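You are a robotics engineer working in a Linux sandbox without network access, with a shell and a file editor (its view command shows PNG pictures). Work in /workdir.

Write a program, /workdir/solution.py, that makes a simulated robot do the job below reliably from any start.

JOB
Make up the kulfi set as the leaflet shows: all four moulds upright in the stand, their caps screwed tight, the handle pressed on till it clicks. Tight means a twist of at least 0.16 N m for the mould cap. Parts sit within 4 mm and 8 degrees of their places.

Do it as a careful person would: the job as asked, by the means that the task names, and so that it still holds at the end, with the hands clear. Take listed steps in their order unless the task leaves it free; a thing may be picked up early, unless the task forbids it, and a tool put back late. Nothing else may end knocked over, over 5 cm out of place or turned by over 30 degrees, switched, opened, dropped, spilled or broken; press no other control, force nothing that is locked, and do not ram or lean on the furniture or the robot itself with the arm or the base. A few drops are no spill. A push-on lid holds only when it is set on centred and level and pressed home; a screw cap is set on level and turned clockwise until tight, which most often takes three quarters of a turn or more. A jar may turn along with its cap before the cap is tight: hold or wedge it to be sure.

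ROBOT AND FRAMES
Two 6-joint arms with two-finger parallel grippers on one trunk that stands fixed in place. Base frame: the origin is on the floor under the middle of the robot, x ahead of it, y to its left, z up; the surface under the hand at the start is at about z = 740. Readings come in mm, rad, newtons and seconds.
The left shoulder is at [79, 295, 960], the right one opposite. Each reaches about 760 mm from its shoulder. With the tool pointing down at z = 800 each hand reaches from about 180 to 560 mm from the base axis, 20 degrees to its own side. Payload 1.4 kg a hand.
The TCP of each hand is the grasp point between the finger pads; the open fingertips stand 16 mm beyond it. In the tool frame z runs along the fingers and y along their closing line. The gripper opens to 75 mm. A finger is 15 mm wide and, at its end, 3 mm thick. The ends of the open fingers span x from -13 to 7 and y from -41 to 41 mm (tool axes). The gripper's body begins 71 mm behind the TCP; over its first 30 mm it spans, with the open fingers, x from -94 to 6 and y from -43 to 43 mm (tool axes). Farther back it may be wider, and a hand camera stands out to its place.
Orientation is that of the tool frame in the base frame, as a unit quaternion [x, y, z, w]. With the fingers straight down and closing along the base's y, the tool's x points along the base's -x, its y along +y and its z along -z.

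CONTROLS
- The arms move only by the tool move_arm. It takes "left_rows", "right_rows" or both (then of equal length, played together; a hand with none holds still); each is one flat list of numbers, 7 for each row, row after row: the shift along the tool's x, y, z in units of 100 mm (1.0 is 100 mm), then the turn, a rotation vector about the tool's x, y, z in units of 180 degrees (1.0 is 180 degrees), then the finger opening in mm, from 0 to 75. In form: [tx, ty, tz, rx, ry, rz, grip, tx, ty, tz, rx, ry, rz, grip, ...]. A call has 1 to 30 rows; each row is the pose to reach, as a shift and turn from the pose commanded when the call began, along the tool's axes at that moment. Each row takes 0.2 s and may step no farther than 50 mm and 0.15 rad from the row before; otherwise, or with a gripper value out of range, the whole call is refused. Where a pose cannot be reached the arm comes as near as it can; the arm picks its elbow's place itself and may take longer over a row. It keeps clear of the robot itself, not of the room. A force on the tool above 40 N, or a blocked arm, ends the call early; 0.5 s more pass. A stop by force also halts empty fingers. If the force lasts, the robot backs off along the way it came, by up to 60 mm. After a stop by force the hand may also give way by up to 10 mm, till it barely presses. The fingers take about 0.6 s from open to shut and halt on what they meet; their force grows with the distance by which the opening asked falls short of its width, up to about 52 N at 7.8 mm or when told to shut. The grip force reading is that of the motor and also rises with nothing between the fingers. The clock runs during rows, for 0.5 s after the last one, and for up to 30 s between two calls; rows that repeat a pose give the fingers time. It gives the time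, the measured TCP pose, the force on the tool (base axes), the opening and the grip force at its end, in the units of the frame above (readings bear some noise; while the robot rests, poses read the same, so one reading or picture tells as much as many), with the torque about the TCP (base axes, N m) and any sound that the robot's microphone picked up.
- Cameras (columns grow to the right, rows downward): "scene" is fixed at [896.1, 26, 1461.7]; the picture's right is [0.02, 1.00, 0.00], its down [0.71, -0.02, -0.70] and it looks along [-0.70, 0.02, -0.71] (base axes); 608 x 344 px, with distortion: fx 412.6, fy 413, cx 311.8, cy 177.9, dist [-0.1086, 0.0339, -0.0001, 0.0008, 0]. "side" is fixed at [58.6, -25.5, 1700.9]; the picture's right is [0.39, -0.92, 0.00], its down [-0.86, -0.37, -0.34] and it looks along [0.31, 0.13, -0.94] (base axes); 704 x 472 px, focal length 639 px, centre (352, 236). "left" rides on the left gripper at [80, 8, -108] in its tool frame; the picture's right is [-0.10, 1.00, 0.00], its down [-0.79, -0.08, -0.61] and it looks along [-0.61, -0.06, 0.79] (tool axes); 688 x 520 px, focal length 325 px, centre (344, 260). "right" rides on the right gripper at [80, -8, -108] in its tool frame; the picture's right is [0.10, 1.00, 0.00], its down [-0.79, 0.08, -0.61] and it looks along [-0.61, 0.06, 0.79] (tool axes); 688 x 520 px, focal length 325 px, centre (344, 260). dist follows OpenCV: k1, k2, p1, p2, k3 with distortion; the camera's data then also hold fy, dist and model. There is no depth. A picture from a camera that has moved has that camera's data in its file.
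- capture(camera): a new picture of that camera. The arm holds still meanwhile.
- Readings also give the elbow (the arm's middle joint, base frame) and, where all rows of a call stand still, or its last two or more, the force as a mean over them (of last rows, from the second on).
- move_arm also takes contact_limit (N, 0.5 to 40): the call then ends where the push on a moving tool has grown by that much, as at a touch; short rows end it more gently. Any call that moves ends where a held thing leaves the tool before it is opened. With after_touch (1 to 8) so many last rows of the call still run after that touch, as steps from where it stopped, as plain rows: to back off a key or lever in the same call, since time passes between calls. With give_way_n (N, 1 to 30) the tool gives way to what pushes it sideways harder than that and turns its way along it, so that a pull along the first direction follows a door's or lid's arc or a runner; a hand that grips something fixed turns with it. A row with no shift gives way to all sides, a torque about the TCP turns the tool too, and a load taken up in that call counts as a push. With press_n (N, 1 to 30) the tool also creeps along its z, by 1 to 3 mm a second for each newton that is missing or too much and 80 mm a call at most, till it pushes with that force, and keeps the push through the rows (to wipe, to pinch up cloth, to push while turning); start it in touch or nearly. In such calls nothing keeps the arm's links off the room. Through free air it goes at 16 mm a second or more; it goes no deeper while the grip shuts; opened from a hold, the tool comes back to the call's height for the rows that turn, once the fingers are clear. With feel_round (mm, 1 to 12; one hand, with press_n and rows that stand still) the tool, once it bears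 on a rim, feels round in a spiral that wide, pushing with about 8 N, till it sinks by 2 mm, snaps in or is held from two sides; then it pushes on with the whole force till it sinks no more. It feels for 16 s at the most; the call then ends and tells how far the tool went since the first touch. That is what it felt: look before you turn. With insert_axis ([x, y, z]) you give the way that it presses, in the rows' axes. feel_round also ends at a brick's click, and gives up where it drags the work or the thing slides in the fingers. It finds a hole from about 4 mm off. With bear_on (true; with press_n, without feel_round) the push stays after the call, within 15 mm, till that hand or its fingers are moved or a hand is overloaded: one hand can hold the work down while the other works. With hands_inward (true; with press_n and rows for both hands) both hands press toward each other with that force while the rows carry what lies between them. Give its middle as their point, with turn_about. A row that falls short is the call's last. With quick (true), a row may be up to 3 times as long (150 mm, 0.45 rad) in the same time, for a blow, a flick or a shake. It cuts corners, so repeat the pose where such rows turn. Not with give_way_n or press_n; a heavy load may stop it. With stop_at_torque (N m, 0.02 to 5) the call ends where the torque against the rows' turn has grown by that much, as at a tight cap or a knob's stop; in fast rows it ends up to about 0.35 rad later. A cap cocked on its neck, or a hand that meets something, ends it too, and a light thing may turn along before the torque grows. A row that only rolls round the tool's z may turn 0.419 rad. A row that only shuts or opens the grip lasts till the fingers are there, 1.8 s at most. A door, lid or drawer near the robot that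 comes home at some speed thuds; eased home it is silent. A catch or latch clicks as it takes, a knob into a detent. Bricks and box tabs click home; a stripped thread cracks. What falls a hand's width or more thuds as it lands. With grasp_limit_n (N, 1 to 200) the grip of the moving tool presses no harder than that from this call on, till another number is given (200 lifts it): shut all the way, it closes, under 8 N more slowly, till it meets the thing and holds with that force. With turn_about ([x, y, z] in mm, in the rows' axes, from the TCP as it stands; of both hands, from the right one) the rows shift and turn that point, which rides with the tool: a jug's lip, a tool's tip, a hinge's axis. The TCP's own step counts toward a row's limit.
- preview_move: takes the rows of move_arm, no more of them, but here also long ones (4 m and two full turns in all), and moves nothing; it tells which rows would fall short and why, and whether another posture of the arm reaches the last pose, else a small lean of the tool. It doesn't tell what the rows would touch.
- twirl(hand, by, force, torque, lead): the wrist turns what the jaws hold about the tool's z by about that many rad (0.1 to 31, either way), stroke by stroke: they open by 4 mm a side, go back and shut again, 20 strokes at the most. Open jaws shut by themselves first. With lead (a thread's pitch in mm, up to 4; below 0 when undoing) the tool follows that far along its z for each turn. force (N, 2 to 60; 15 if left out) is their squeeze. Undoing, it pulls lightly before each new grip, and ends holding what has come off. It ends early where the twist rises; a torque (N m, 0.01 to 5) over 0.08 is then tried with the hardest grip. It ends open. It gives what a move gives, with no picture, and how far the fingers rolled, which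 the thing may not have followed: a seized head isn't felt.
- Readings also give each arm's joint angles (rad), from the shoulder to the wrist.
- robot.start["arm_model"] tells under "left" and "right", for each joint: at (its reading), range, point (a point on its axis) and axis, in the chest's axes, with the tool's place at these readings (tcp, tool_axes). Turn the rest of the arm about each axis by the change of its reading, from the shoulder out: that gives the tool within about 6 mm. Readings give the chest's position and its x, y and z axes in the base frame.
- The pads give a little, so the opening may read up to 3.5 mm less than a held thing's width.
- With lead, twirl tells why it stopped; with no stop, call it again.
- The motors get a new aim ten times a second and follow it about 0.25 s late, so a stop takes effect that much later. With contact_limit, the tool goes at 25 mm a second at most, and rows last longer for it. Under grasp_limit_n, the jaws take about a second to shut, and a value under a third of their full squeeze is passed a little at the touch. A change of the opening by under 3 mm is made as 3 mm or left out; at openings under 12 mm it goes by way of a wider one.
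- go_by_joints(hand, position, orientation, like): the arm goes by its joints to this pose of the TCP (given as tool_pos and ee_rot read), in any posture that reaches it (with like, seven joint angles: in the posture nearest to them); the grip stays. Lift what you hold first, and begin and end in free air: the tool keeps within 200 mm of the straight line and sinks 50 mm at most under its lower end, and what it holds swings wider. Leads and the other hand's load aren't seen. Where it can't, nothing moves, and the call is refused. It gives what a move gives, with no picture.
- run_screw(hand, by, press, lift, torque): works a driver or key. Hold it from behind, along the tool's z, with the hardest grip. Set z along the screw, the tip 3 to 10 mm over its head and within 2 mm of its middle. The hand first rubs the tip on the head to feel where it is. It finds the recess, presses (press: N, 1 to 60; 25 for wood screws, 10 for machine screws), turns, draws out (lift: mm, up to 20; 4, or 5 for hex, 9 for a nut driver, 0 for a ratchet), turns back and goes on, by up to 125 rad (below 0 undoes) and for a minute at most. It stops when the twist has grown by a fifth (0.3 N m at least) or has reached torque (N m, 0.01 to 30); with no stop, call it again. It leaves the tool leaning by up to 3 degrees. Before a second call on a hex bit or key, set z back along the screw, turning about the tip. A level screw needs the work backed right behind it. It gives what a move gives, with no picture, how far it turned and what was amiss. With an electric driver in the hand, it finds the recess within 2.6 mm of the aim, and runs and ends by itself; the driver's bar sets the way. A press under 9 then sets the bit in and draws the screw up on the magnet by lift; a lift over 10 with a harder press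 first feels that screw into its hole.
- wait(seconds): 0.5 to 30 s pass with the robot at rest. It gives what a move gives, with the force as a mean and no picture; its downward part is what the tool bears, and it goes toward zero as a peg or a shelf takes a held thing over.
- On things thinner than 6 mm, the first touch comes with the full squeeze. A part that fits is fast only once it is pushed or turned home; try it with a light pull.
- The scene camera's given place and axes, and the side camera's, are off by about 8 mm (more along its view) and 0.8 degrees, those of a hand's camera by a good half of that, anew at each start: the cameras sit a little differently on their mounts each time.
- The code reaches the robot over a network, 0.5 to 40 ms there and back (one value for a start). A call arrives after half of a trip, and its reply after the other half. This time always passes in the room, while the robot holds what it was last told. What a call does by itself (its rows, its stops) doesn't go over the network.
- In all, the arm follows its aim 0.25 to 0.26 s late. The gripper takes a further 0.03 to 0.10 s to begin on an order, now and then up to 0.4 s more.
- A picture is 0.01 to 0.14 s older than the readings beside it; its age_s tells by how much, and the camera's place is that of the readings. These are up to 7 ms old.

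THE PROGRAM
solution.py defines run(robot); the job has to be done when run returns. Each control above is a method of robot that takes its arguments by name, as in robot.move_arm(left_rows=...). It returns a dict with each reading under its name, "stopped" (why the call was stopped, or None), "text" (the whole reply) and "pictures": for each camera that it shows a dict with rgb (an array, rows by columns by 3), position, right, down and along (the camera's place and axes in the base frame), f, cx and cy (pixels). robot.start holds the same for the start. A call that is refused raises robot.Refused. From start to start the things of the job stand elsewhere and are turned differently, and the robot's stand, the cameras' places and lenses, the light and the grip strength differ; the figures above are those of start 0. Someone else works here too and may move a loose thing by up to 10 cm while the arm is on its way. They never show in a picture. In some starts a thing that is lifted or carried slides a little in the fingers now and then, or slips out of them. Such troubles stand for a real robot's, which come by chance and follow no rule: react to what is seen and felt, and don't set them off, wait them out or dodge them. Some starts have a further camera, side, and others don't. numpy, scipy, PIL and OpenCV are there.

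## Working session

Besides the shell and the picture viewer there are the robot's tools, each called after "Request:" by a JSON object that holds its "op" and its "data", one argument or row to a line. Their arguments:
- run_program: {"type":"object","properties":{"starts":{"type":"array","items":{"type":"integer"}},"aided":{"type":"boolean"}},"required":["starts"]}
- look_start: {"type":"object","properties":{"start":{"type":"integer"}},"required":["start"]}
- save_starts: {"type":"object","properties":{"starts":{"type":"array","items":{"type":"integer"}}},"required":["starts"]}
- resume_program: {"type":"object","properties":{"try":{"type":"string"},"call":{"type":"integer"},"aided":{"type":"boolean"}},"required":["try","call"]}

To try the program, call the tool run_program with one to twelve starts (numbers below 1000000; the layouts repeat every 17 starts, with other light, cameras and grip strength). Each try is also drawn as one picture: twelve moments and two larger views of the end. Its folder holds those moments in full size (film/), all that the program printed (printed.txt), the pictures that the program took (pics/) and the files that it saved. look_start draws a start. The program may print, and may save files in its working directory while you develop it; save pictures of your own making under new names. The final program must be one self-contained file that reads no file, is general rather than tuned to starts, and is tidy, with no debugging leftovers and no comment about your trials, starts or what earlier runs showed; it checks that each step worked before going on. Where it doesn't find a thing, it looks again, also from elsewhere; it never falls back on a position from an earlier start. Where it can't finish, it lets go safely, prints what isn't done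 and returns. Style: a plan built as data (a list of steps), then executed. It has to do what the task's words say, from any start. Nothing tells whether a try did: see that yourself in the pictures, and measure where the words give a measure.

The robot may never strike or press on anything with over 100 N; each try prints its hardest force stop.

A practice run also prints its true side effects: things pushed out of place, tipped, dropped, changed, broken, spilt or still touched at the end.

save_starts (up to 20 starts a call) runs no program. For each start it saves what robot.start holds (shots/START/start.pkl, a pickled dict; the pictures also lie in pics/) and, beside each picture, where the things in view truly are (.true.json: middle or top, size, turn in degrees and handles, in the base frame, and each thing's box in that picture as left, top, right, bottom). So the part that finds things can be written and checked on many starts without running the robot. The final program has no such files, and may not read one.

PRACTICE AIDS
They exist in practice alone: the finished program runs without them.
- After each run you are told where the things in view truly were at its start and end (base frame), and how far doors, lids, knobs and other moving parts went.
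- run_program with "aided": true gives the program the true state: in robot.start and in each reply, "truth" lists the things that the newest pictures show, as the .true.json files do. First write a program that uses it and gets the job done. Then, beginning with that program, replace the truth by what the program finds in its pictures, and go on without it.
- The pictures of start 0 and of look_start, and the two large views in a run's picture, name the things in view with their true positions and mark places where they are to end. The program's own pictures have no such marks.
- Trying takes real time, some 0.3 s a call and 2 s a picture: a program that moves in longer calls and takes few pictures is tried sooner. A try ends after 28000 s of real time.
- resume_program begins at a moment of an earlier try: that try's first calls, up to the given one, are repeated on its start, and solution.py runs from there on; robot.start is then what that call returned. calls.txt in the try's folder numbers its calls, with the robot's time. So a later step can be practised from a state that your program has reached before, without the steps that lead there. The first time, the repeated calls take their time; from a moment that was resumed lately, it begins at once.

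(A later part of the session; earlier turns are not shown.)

View /tmp/m1.png

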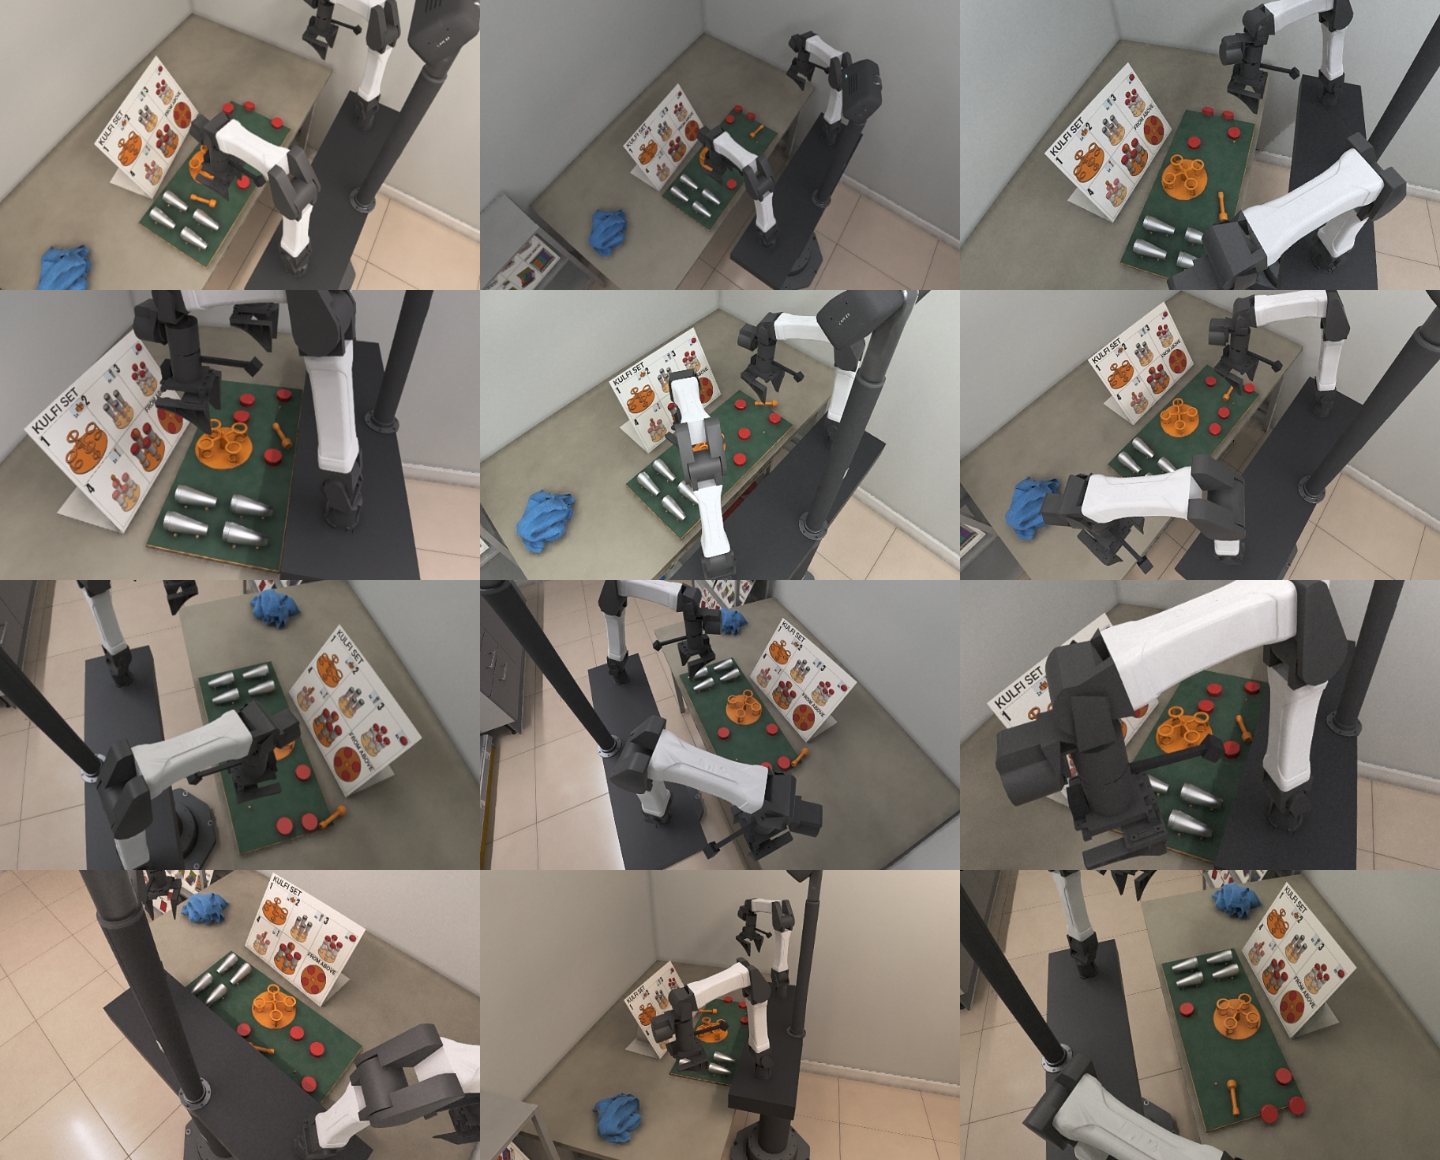

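```bash
cd /workdir && wc -l src/*.py && cat src/50_world.py
```

```text
  177 src/10_math.py
  173 src/20_shapes.py
  263 src/30_vision.py
  183 src/40_arm.py
  239 src/50_world.py
  311 src/60_workplace.py
  423 src/70_job.py
   51 src/90_run.py
 1820 total
# ---------------------------------------------------------------- the table, and ways to handle what is on it

def grasps(height, behind, *leans):
    """Tool poses in a part's frame: aimed at a height on its axis, leaning from that axis by so many degrees."""
    return [pose(ry(-lean * DEG) @ DOWN, (0, 0, height)) @ shift(0, 0, -behind) for lean in leans]


# How a part is taken: the opening before, the widths and the squeeze when it is held, and the grasps
# for fitting it to the stand and for only carrying it, the handiest first.
Grip = collections.namedtuple("Grip", "opening widths squeeze fitting carrying")
GRIPS = {MOULD: Grip(62, (32, 44), 35, grasps(82, 6, 63, 70, 75, 56, -50),
                     grasps(82, 6, 83, -83, 70, 100, -100, -65, 56, 115, -115, -50)),
         CAP: Grip(64, (43, 50), 200, grasps(8, 10.5, 0), grasps(8, 10.5, 0, 15, -15, -25, 28, -34, 38, 50, 62)),
         HANDLE: Grip(46, (9, 29), 200, grasps(85, 6, -55, 62, -65, 72),
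                      grasps(45, 6, 87, -87, 70, -70, 105, -105, 55, -55, 120, -120) + grasps(85, 6, 87, -87, 120, -120)),
         STAND: Grip(30, (3, 21), 200, [], grasps(47, 14, 10, 20, 30, 0))}
SPINS = np.arange(0, 360, 15) * DEG
# The height of a part's lower end over the stand's foot, when it is home and when it just begins to enter.
HOME = {MOULD: CUP_FLOOR, CAP: 88.5, HANDLE: RING_TOP}
ENTRY = {MOULD: RING_TOP, CAP: 100.5, HANDLE: PEG_TOP}
APPROACH, HOVER = 45.0, 15.0
WORK_DISTANCE = 336.0

Hold = collections.namedtuple("Hold", "cost arm pick")


class Part:
    """A thing of the kit. home tells that it has been screwed tight or has clicked on."""

    def __init__(self, shape, T):
        self.shape, self.pose, self.home = shape, T, False

    def middle(self):
        return apply(self.pose, self.shape.centre)


def lying(shape, xy, turn, floor=BOARD_Z):
    """The pose of a part at rest on a level surface."""
    tilt, height = RESTING[shape]
    return pose(rz(turn) @ ry(tilt), (*xy, floor + height)) @ shift(-shape.centre)


def travel_in(shape):
    """From how far above its home a part is brought straight down."""
    return ENTRY[shape] - HOME[shape] + HOVER


def backed(T, distance=APPROACH):
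    return T @ shift(0, 0, -distance)


def aligned(tool, held, goal):
    """The tool pose next to this one that lays the axis of the held part on that of the goal."""
    now = tool @ held
    return pose(swing(now[:3, 2], goal[:3, 2]), goal[:3, 3]) @ shift(-now[:3, 3]) @ tool


def strain(arm, T):
    """A small cost for a wrist that is bent or rolled far from its middle."""
    q = inverse(arm.side, T)[0]
    return 0.2 * (q[4] - np.pi / 2) ** 2 + 0.05 * q[5] ** 2


def trunk_gap(points):
    return np.min([corner_gap(np.maximum(low - points, points - high)) for low, high in TRUNK], 0)


def work_centre(arms):
    return np.mean([arm_base(arm.side) + arm.error[:3] for arm in arms], 0)[:2] + (WORK_DISTANCE, 0)


def skew(T):
    """How far the stand is turned from having its rings square to the robot."""
    return (heading(T) + 45 * DEG) % (90 * DEG) - 45 * DEG


def misplacement(arms, T):
    """How far the stand at pose T is from standing flat where the hands can work each ring together. Up to 1 will do."""
    return norm(np.r_[(T[:2, 3] - work_centre(arms)) / (28, 25), skew(T) / (6 * DEG), angle(T[:3, 2], UP) / (2.5 * DEG)])


class World:
    """The board, the stand, the loose parts, and the parts fitted to the stand by (shape, ring).

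    mishaps are the tool poses at which a step has failed.
    """

    def __init__(self, board, stand):
        self.board, self.stand = Part(BOARD, board), Part(STAND, stand)
        self.loose, self.fitted, self.mishaps = [], {}, []

    def parts(self, without=()):
        return [part for part in (self.stand, *self.loose, *self.fitted.values()) if part not in without]

    def backdrop(self, *without):
        bodies = [part for part in (self.board, *self.parts()) if part not in without]
        return [(TABLE, np.eye(4), 0), (BAR, np.eye(4), 0)] + [(part.shape, part.pose, 0) for part in bodies]

    def seat(self, shape, ring, heights=HOME):
        return self.stand.pose @ shift(*(MIDDLE if ring is None else RINGS[ring]), heights[shape])

    def move(self, part, T):
        step = T @ inv(part.pose)
        for each in [part, *(self.fitted.values() if part is self.stand else ())]:
            each.pose = step @ each.pose

    def beyond_board(self, points):
        return (abs(apply(inv(self.board.pose), points)[..., :2]) - BOARD_HALF).max(-1)

    def toward_leaflet(self, points):
        """How far points lie beyond the board's far edge."""
        return apply(inv(self.board.pose), points)[..., 0] - BOARD_HALF[0]

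    def floor(self, points, margin=3):
        return np.where(self.beyond_board(points) < margin, BOARD_Z, TABLE_Z)

    # clearance
    def gaps(self, points, radii=0.0, without=()):
        """How far each ball is from the robot's trunk, the leaflet, the chocks and the parts.

        The leaflet leans back somewhere beyond the board, so that room is shunned rather than barred.
        """
        on_board = apply(inv(self.board.pose), points)
        leaflet = (11 + 0.5 * on_board[:, 2] - self.toward_leaflet(points)) * 0.89
        leaflet = np.maximum(leaflet, 7.5 + 0.15 * leaflet) - radii
        gaps = [trunk_gap(points) - 4, norm(on_board[:, None] - CHOCKS, axis=2).min(1) - 3]
        for part in self.parts(without):
            if norm(points - part.middle(), axis=1).min() < part.shape.radius + 80:
                gaps.append(part.shape.gap(apply(inv(part.pose), points)))
        return np.minimum(np.min(gaps, 0) - radii, np.maximum(leaflet, 1.4 + 0.02 * leaflet))

    def clearance(self, arm, q, opening, held=None, without=()):
        """The least gap round the hand, the wrist and a held part. The floor may come a little nearer."""
        T, as_read, (points, radii) = arm.tool(q), forward(arm.side, q)[0], arm.balls(q, opening)
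        if held:
            skin = apply(T @ held.pose, held.shape.points[::7])
            points, radii = np.vstack([points, skin]), np.r_[radii, np.zeros(len(skin))]
        return np.min([self.gaps(points, radii, without), points[:, 2] - self.floor(points) + 5 - radii,
                       trunk_gap(apply(as_read @ inv(T), points)) - 8 - radii])

    def risk(self, arm, poses, opening, without=()):
        """Grows where reach or clearance is tight in these poses, or the first is near a mishap; infinite if barred."""
        if min(inverse(arm.side, T)[1] for T in poses) < -0.15:
            return np.inf
        worst = 0.0
        for T in poses:
            q, room = arm.solve(T, 1)
            gap = self.clearance(arm, q, opening, without=without) if room > 0.09 else -1
            if gap < 1:
                return np.inf
            worst = max(worst, ramp(room, 0.4, 0.09) ** 2 + 2 * ramp(gap, 9, 1) ** 2)
        apart = [norm(untwist(inv(T) @ poses[0]) / ([40] * 3 + [0.35] * 3)) for T in self.mishaps]
        return worst + 0.6 * ramp(np.array(apart), 1, 0).sum()

    def route(self, arm, goal, other):
        """Postures that take the arm to a goal posture over everything and past the other arm, lifting from the shoulder."""
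        start, best = arm.joints(), (-np.inf, None)
        lifted = lambda q, by: q - by * np.eye(6)[1]
        clear = lambda q: min(self.clearance(arm, q, arm.opening(), arm.held), arm.gap_to(other, q))
        ends = clear(start), clear(goal)
        for first, last in sorted(itertools.product((0, 0.14, 0.3, 0.5), repeat=2), key=sum):
            path = [lifted(start, first), lifted(goal, last), goal]
            spare = min(clear(q) - min(25, ends[0] + 60 * norm(q - start), ends[1] + 60 * norm(q - goal))
                        for q in between([start] + path, 0.05))
            if spare > -2:
                return path
            best = max(best, (spare, path), key=lambda option: option[0])
        if best[0] < -18:
            raise Failed(f"no free way for the {arm.name} arm")
        return best[1]

    # grasps
    def best_spin(self, arm, shape, T, grasp, entry=0.0, without=()):
        """Cost and tool pose of the best way round for a grasp on a part at T, which it enters from entry above."""
        best = (np.inf, None)
        for spin in SPINS[::6] if shape is STAND else SPINS:
            tool = T @ pose(rz(spin), np.zeros(3)) @ grasp
            level = abs(tool[2, 1]) if abs(T[2, 2]) < 0.6 else 0.0
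            if tool[2, 2] < -0.2 and level < 0.55:
                poses = [tool, backed(tool), backed(tool, 15)] + [raised(tool, h) for h in (entry / 2, entry) if entry]
                cost = self.risk(arm, poses, GRIPS[shape].opening, without) + 3 * level**2 + strain(arm, tool)
                best = min(best, (cost, tool), key=lambda option: option[0])
        return best

    def transfer(self, arms, part, goal, choice, entry=0.0, at=None):
        """The best Hold, from a choice of grasps, that takes a part (as it lies, or from at) to a goal, or None."""
        holds = []
        for arm, (rank, grasp) in itertools.product(arms, enumerate(choice)):
            least = min([hold.cost for hold in holds], default=np.inf) - 0.08 * rank
            if least > 0:
                cost, pick = self.best_spin(arm, part.shape, part.pose if at is None else at, grasp, without=[part])
                if cost < least:
                    cost += self.best_spin(arm, part.shape, goal, grasp, entry, [part])[0]
                    holds.append(Hold(cost + 0.08 * rank, arm, pick))
        return min((hold for hold in holds if hold.cost < np.inf), key=lambda hold: hold.cost, default=None)

    def fitting(self, arms, part, ring, at=None):
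        shape = part.shape
        return self.transfer(arms, part, self.seat(shape, ring), GRIPS[shape].fitting, travel_in(shape), at)

    # free places
    def board_grid(self, margin, pitch):
        xs, ys = (np.arange(-half, half + 1, pitch) for half in BOARD_HALF - margin)
        return apply(self.board.pose, [(x, y, 0) for x in xs for y in ys])[:, :2]

    def spots(self, part, shunned=None):
        """Poses in which a part could be set aside, the handiest first, away from a shunned pose of the stand."""
        shape, spots = part.shape, []
        if shape is MOULD:
            spots = [lying(shape, apply(self.board.pose, (*at, 0))[:2], heading(self.board.pose)) for at in CRADLES]
            spots = [T for T in spots if all(norm(other.middle() - apply(T, shape.centre)) > 60
                                             for other in self.parts([part]))]
        flat = []
        for xy in self.board_grid(shape.radius + 5, 30):
            side = min(SIDES.values(), key=lambda side: norm(xy - arm_base(side)[:2]))
            out = xy - arm_base(side)[:2]
            for turn in (0,) if shape is CAP else (0, 180, 90, -90):
                T = lying(shape, xy, np.arctan2(out[1], out[0]) + turn * DEG)
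                gap = self.gaps(apply(T, shape.points[::5]), without=[part]).min()
                if gap > 15 and (shunned is None or norm(xy - shunned[:2, 3]) > STAND_RADIUS + shape.radius + 25):
                    flat.append((abs(norm(out) - 330) + 0.1 * norm(xy - part.middle()[:2]) + 4 * max(45 - gap, 0), T))
        return spots + [T for _, T in sorted(flat, key=lambda spot: spot[0])]

    def in_the_way(self, T):
        """The loose parts that would touch the stand at pose T."""
        return [part for part in self.loose
                if norm(apply(inv(T) @ part.pose, part.shape.points)[:, :2], axis=1).min() < STAND_RADIUS + 10]

    def work_places(self, arms):
        """Poses in which the stand would be well placed, the least trouble first."""
        places, chocks = [], apply(self.board.pose, CHOCKS)
        for offset in itertools.product(range(-18, 19, 6), repeat=2):
            T = pose(rz(heading(self.stand.pose) - skew(self.stand.pose)), (*(work_centre(arms) + offset), BOARD_Z))
            on_chock = max(STAND_RADIUS + 15 - norm(chocks - T[:3, 3], axis=1).min(), 0)
            overhang = max(self.beyond_board(T[:3, 3]) + STAND_RADIUS, 0)
            places.append((misplacement(arms, T) ** 2 + 0.1 * on_chock + 0.02 * overhang + 0.2 * len(self.in_the_way(T)), T))
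        return [T for _, T in sorted(places, key=lambda place: place[0])]
```

```bash
cd /workdir && cat src/60_workplace.py
```

```text
# ---------------------------------------------------------------- getting about and looking

COUNTS = {CAP: 4, HANDLE: 1, MOULD: 4}
PLACES = [(shape, ring) for shape in (MOULD, CAP) for ring in range(4)] + [(HANDLE, None)]
SIGHT_LINES = unit([(0, -0.38, 1), (0, -0.1, 1), (0.55, -0.25, 1), (-0.55, -0.25, 1)])
SURVEYS = [[(-40, 80), (-20, 260), (100, 170)], [(-120, 150), (40, 20), (120, 320), (-90, 360)]]
LEVEL = (8, 8, 1.0, 0.006, 0.006, 0.2)
ANYHOW = (8, 8, 8, 0.25, 0.25, 0.25)
SLIPS = np.array([(0, 0, 0, 0, a, 0) for a in (0.12, -0.12, 0.27, -0.27)]
                 + [(x, 0, z, 0, 0, 0) for x, z in ((6, 0), (-6, 0), (0, 6), (0, -6))])


def good(fit):
    return fit.share > 0.5 and fit.found > 12


def peak(layer):
    return MAP[np.unravel_index(layer.argmax(), layer.shape)][:2]


class Workplace:
    """Moves the two arms about the table, one at a time, and keeps track of what is on it."""

    def __init__(self, robot):
        self.robot, self.world = robot, None
        self.troubles = (Failed, robot.Refused, ValueError, ArithmeticError, cv2.error)
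        reply = dict(robot.start)
        self.arms = [Arm(robot, name, reply) for name in SIDES]
        self.calibrated = self.surveyed = self.inspected = False

    def other(self, arm):
        return self.arms[arm is self.arms[0]]

    # getting about
    def park(self, *arms):
        for arm in arms or self.arms:
            goal = inverse(arm.side, pose(rz(arm.side * 40 * DEG) @ DOWN, (245, arm.side * 470, 1000)))[0]
            if abs(arm.joints() - goal).max() > 0.1:
                arm.follow(self.world.route(arm, goal, self.other(arm)) if self.world else [goal])

    def travel(self, arm, T, alone=True):
        if alone:
            self.park(self.other(arm))
        q, room = arm.solve(T)
        if room < 0:
            raise Failed(f"the {arm.name} arm cannot reach {T[:3, 3].round()}")
        arm.follow(self.world.route(arm, q, self.other(arm)))

    def viewpoints(self, arm, point, distance, pitches, rolls=(0,), lines=SIGHT_LINES, yaws=(0, -30, 30)):
        """Tool poses, well clear of everything, that put a point into the free half of the hand's picture."""
        out = point - arm_base(arm.side)
        for line, yaw, pitch, roll in itertools.product(lines, yaws, pitches, rolls):
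            R = rz(np.arctan2(out[1], out[0]) + yaw * DEG) @ ry(-pitch * DEG) @ DOWN @ rz(roll * DEG)
            T = pose(R, point - R @ apply(arm.mount, line * distance))
            q, room = arm.solve(T, 1)
            if room > 0.2 and T[2, 3] > BOARD_Z + 95 and self.world.clearance(arm, q, OPEN) > 35:
                yield T

    def view(self, arm, point, distance):
        """Takes a picture of a point from as steeply above as the arm can."""
        for pitch in (-10, 0, 12, 25, 40, -25):
            for T in self.viewpoints(arm, point, distance, [pitch], lines=SIGHT_LINES[:1]):
                self.travel(arm, T)
                return [self.look(arm)]
        return []

    def fit_held(self, pictures, arm):
        """Fits what a hand holds, which may have slid or swung in the fingers."""
        held = arm.held
        fit_from = lambda slip: fit_body(pictures, held.shape, arm.tool() @ twist(slip) @ held.pose,
                                         [4] * 3 + [0.12] * 3, self.world.backdrop(), (14, 8, 4, 3))
        fit = fit_from(np.zeros(6))
        if fit.share < 0.85:
            slipped = max(map(fit_from, SLIPS), key=lambda fit: fit.found)
            fit = slipped if slipped.found > 1.08 * fit.found else fit
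        if not good(fit):
            raise Failed(f"the {held.shape.name} is not in the fingers as it should be")
        held.pose = inv(arm.tool()) @ fit.pose

    def look(self, arm):
        """A picture from the hand, in which what the hand holds is measured afresh."""
        picture = arm.look()
        if arm.held:
            self.fit_held([picture], arm)
            picture.own_parts.append((arm.held.shape, inv(arm.mount) @ arm.held.pose, 0))
        return picture

    def watch(self, worker, yaws=(0, -30, 30)):
        """A picture of the stand from the other hand, which keeps clear of the working one."""
        arm, point = self.other(worker), apply(self.world.stand.pose, (0, 0, RING_TOP))
        views = itertools.chain(*(self.viewpoints(arm, point, distance, (30, 40, 20), lines=SIGHT_LINES[:1], yaws=[yaw])
                                  for yaw in yaws for distance in (320, 380, 440)))
        for goal in (arm.solve(T)[0] for T in views):
            if all(arm.gap_to(worker, q) > 60 for q in between([arm.joints(), goal], 0.15)):
                break
        else:
            raise Failed(f"the {arm.name} arm has no room to watch")
        if abs(arm.joints() - goal).max() > 0.1:
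            arm.follow([goal])
        picture, hand = arm.look(), gripper_parts(worker.tool(), worker.opening())
        picture.own_parts = in_view(picture, ([(worker.held.shape, worker.holding(), 0)] if worker.held else []) + hand)
        return picture

    def pinpoint(self, worker):
        """Measures the held part against the stand itself, in pictures from two sides by the other hand."""
        world = self.world
        pictures = [self.watch(worker, way * np.array([40, 25, 10, -5]) + 10 * worker.side) for way in (1, -1)]
        self.relocate(pictures[-1], world.stand)
        for picture in pictures:
            fit = fit_body([picture], STAND, world.stand.pose, [3] * 3 + [0.015] * 3, world.backdrop(world.stand))
            picture.camera = world.stand.pose @ inv(fit.pose) @ picture.camera
            del picture.own_parts[0]
        self.fit_held(pictures, worker)

    # calibration
    def overview(self):
        """The poses of the board and the stand, from the fixed camera, itself fitted to the robot's bar."""
        picture = Picture(self.robot.capture(camera="scene")["pictures"]["scene"], on_hand=False)
        felt = cv2.blur(picture.from_above(picture.colours[GREEN], BOARD_Z), (2 * BOARD_HALF[::-1] / CELL).astype(int),
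                        borderType=cv2.BORDER_CONSTANT)
        board = fit_body([picture], BOARD, shift(*peak(felt), BOARD_Z), (15, 15, 0.1, 1e-4, 1e-4, 0.1),
                         [(TABLE, np.eye(4), 0)], (16, 8, 4, 3)).pose
        stand = self.find_stand([picture], World(board, board))
        if felt.max() < 0.25 or stand is None:
            raise Failed("the kit board and the stand do not show in the scene camera")

        def poses(x):
            both = nudge(board, np.r_[x[6:8], 0, 0, 0, x[8]])
            return both, nudge(both @ inv(board) @ stand, np.r_[x[9:11], 0, 0, 0, x[11]])

        def layout(x):
            bodies = [(BAR, np.eye(4), 1), (TABLE, np.eye(4), 0), *zip((BOARD, STAND), poses(x), (1, 1))]
            return [in_view(picture, bodies, picture.camera @ twist(x[:6]))]

        spread = [6, 6, 10] + [0.012] * 3 + [20, 20, 0.03, 4, 4, 0.02]
        return poses(Fit([picture], layout, spread, (14, 10, 6, 4, 3, 3)).x)

    def calibrate(self):
        """Measures each arm's errors against the stand, which has to stay put meanwhile."""
        self.park()
        self.world = World(*self.overview())
        for arm in self.arms:
            self.calibrate_arm(arm)
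        self.park()
        if norm(self.overview()[1][:3, 3] - self.world.stand.pose[:3, 3]) > 4:
            raise Failed("the stand has moved during the calibration")
        self.calibrated = True

    def calibrate_arm(self, arm):
        arm.forget()
        middle, pictures = self.world.stand.middle(), []
        views = [*self.viewpoints(arm, middle, 220, (-20, 0, 22), (-90, -40, 0, 40, 90)),
                 *self.viewpoints(arm, middle, 300, (-12, 12), (-70, 0, 70)),
                 *self.viewpoints(arm, middle, 240, (42, 58))]
        views = views[::1 + len(views) // 100]
        postures = [arm.solve(T, 1)[0] for T in views]
        doubt = lambda q: np.diag(arm.camera_doubt(q)) @ ([1] * 3 + [200**2] * 3)
        for _ in range(min(14, len(views))):
            rating = [doubt(q) if pictures else T[2, 3] - 200 * strain(arm, T) for q, T in zip(postures, views)]
            index = int(np.argmax(rating))
            postures.pop(index)
            self.travel(arm, views.pop(index))
            pictures.append(self.sight_stand(arm))
            if len(arm.sightings) == 9:
                return arm.fit_mount(pictures[:6])
        raise Failed(f"the {arm.name} camera does not see the stand well enough")

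    def sight_stand(self, arm):
        """Measures the camera's pose from its picture of the stand, and refits the arm's errors."""
        picture = arm.look()
        bodies = [(STAND, self.world.stand.pose, 1)] + self.world.backdrop(self.world.stand)
        root = 3 * np.linalg.cholesky(arm.camera_doubt(arm.joints()))
        layout = lambda x: [in_view(picture, bodies, picture.camera @ twist(root @ x))]
        fit = Fit([picture], layout, np.ones(6), (14, 8, 4, 3))
        if fit.share < 0.75:
            right, down = picture.displacement(layout(np.zeros(6))[0], ORANGE) / picture.focal
            start = np.linalg.solve(root, (0, 0, 0, down, -right, 0))
            fit = max(fit, Fit([picture], layout, np.ones(6), (24, 16, 12, 8, 4, 3), start), key=lambda f: f.found)
        if fit.share > 0.6 and fit.found > 80:
            arm.add_sighting(picture.camera @ twist(root @ fit.x), root @ fit.covariance @ root.T)
            arm.fit_errors()
        return picture

    # finding things
    def find_stand(self, pictures, world):
        """The stand's pose, turned as nearly as may be as it was; None if it does not show."""
        orange = np.max([picture.from_above(picture.colours[ORANGE], BOARD_Z + 15) for picture in pictures], 0)
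        orange *= world.toward_leaflet(MAP) < 40
        xy, best = peak(cv2.GaussianBlur(orange * (world.beyond_board(MAP) < 100), (0, 0), 45 / CELL)), None
        pictures = sorted(pictures, key=lambda picture: norm(picture.camera[:2, 3] - xy))[:4]
        for offset in (0, 0), (-22, 0), (22, 0), (0, 22), (0, -22):
            for turn in np.array([0, 18, -18, 36, -36]) * DEG:
                trial = World(world.board.pose, world.stand.pose)
                trial.fitted = {place: Part(part.shape, part.pose) for place, part in world.fitted.items()}
                trial.move(trial.stand, lying(STAND, xy + offset, heading(world.stand.pose) + turn))
                fit = fit_body(pictures, STAND, trial.stand.pose, (15, 15, 0.1, 1e-4, 1e-4, 0.15),
                               trial.backdrop(trial.stand), (16, 14, 8, 5, 3, 3))
                best = max(best or fit, fit, key=lambda f: f.found)
            if best.share > 0.7:
                break
        if not world.fitted and best.share < 0.7 and len(pictures) > 1:
            best = fit_body(pictures, STAND, best.pose, ANYHOW, world.backdrop(world.stand), (16, 12, 8, 5, 3, 3))
        return best.pose if good(best) else None

    def refit(self, pictures, part, spread, spans=(16, 8, 4, 3)):
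        """Corrects a part's pose from pictures. Tells whether it showed where it was thought to be."""
        fit = fit_body(pictures, part.shape, part.pose, spread, self.world.backdrop(part), spans)
        if good(fit):
            self.world.move(part, fit.pose)
        return good(fit)

    def fit_loose(self, pictures, shape, T, *without):
        """Fits a loose part near pose T as lying flat and, where that is in doubt, as propped up in any way."""
        world, backdrop, middle = self.world, self.world.backdrop(*without), apply(T, shape.centre)
        upright, floor = T[2, 2] > 0.8, world.floor(middle)
        turn = heading(T, 0 if upright else 2)
        flat = fit_body(pictures, shape, pose(rz(turn), (*middle[:2], floor)) if upright else lying(shape, middle[:2], turn, floor),
                        LEVEL, backdrop)
        starts = [T, flat.pose]
        if -0.5 * shape.radius < world.beyond_board(middle) < shape.radius + 5:
            outward = unit([world.beyond_board(middle + step) - world.beyond_board(middle) for step in np.eye(3)])
            starts.append(nudge(lying(shape, middle[:2], turn), np.r_[-3 * UP, 0.35 * np.cross(UP, outward)], shape.centre))
        elif flat.share > 0.65 and angle(T[:3, 2], flat.pose[:3, 2]) < 15 * DEG:
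            return flat
        best = flat
        for start in starts:
            fit = fit_body(pictures, shape, start, ANYHOW, backdrop, (16, 12, 8, 5, 3, 3))
            skin = apply(fit.pose, shape.points)
            sunk = max((world.floor(skin, -3) - skin[:, 2]).max(), 0)
            fit.pose = raised(fit.pose, sunk)
            if sunk < 8 and fit.found > max(1.12 * flat.found, best.found):
                best = fit
        return best

    def relocate(self, picture, part):
        """Corrects the pose of a loose part or the stand from a close picture, or fails if it has gone."""
        world = self.world
        if part is world.stand and world.fitted:
            world.move(part, lying(STAND, part.pose[:2, 3], heading(part.pose)))
            fit = fit_body([picture], STAND, part.pose, LEVEL, world.backdrop(part))
        else:
            fit = self.fit_loose([picture], part.shape, part.pose, part)
        if not good(fit):
            raise Failed(f"the {part.shape.name} is not where it was")
        world.move(part, fit.pose)

    def evidence(self, pictures, shape):
        """How well the pictures agree that something unknown of this shape's colour fills each cell over the table."""
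        world = self.world
        known = [(BAR, np.eye(4), 0)] + [(part.shape, part.pose, 0) for part in world.parts()]
        cells = MAP[:, :, None] + np.outer(LAYERS, UP)
        shown, telling = np.sum([picture.votes(known, shape.colour, cells.reshape(len(MAP), -1, 3)) for picture in pictures], 0)
        agreed = ramp(shown / (telling + 0.25), 0.35, 0.85).reshape(cells.shape[:3])
        likely = np.interp(world.beyond_board(cells), (-5, 10, 160, 170), (1, 0.65, 0.65, 0) if shape is MOULD else (1, 1, 1, 0))
        return agreed * likely * ramp(world.toward_leaflet(cells), 150, 20) * (cells[..., 2] >= world.floor(cells, -3))

    def find_alike(self, pictures, shape, count):
        """The poses of up to so many loose parts of a shape. Off the board, where look-alikes are, the test is stricter."""
        world, fits = self.world, []
        for T in itertools.islice(search(self.evidence(pictures, shape), world.floor(MAP), shape), 10 + 2 * count):
            nearest = sorted(pictures, key=lambda picture: norm(picture.camera[:2, 3] - T[:2, 3]))[:4]
            starts = [T] if shape is CAP else [T, nudge(T, np.r_[0, 0, 0, np.pi * T[:3, 0]], shape.centre)]
            fit = max((self.fit_loose(nearest, shape, start) for start in starts), key=lambda fit: fit.found)
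            middle = apply(fit.pose, shape.centre)
            rivals = [other for other in fits if norm(apply(other.pose, shape.centre) - middle) < 30]
            if (fit.share > 0.55 + 0.2 * ramp(world.beyond_board(middle), 0, 25) and fit.found > 25
                    and all(fit.found > other.found for other in rivals)):
                fits = sorted([fit] + [other for other in fits if other not in rivals], key=lambda fit: -fit.share)
            if len(fits) >= count and fits[count - 1].share > 0.7:
                break
        return [fit.pose for fit in fits[:count]]

    def find_loose(self, pictures):
        """Finds the parts that are not on the stand. Tells whether all of them showed."""
        world = self.world
        for shape, count in COUNTS.items():
            missing = count - sum(part.shape is shape for part in world.fitted.values())
            world.loose += [Part(shape, T) for T in self.find_alike(pictures, shape, missing)] if missing else []
        return len(world.loose) + len(world.fitted) == len(PLACES)

    def find_fitted(self, pictures):
        """Brings up to date which parts sit on the stand. A cap hides its mould, but tells that it is there."""
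        world = self.world
        for shape, ring in reversed(PLACES):
            part = world.fitted.pop((shape, ring), None) or Part(shape, world.seat(shape, ring))
            if (CAP, ring) in world.fitted or presence(pictures, shape, part.pose, world.backdrop()) > 0.6:
                world.fitted[shape, ring] = part

    def survey(self):
        """Looks over the table and finds everything; if something is missing, from more places."""
        world, pictures = self.world, []
        for points in SURVEYS:
            for arm in self.arms:
                arm.grip = OPEN
                for x, y in points:
                    pictures += self.view(arm, apply(world.board.pose, (x, arm.side * y, 0)), 320)
            world.loose = []
            self.refit(pictures, world.board, (10, 10, 0.1, 1e-4, 1e-4, 0.02))
            if not self.refit(pictures, world.stand, LEVEL):
                stand = self.find_stand(pictures, world)
                if stand is None:
                    continue
                world.move(world.stand, stand)
            self.find_fitted(pictures)
            self.surveyed = True
            if self.find_loose(pictures):
                return
        if not self.surveyed:
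            raise Failed("the stand is not to be seen")
```

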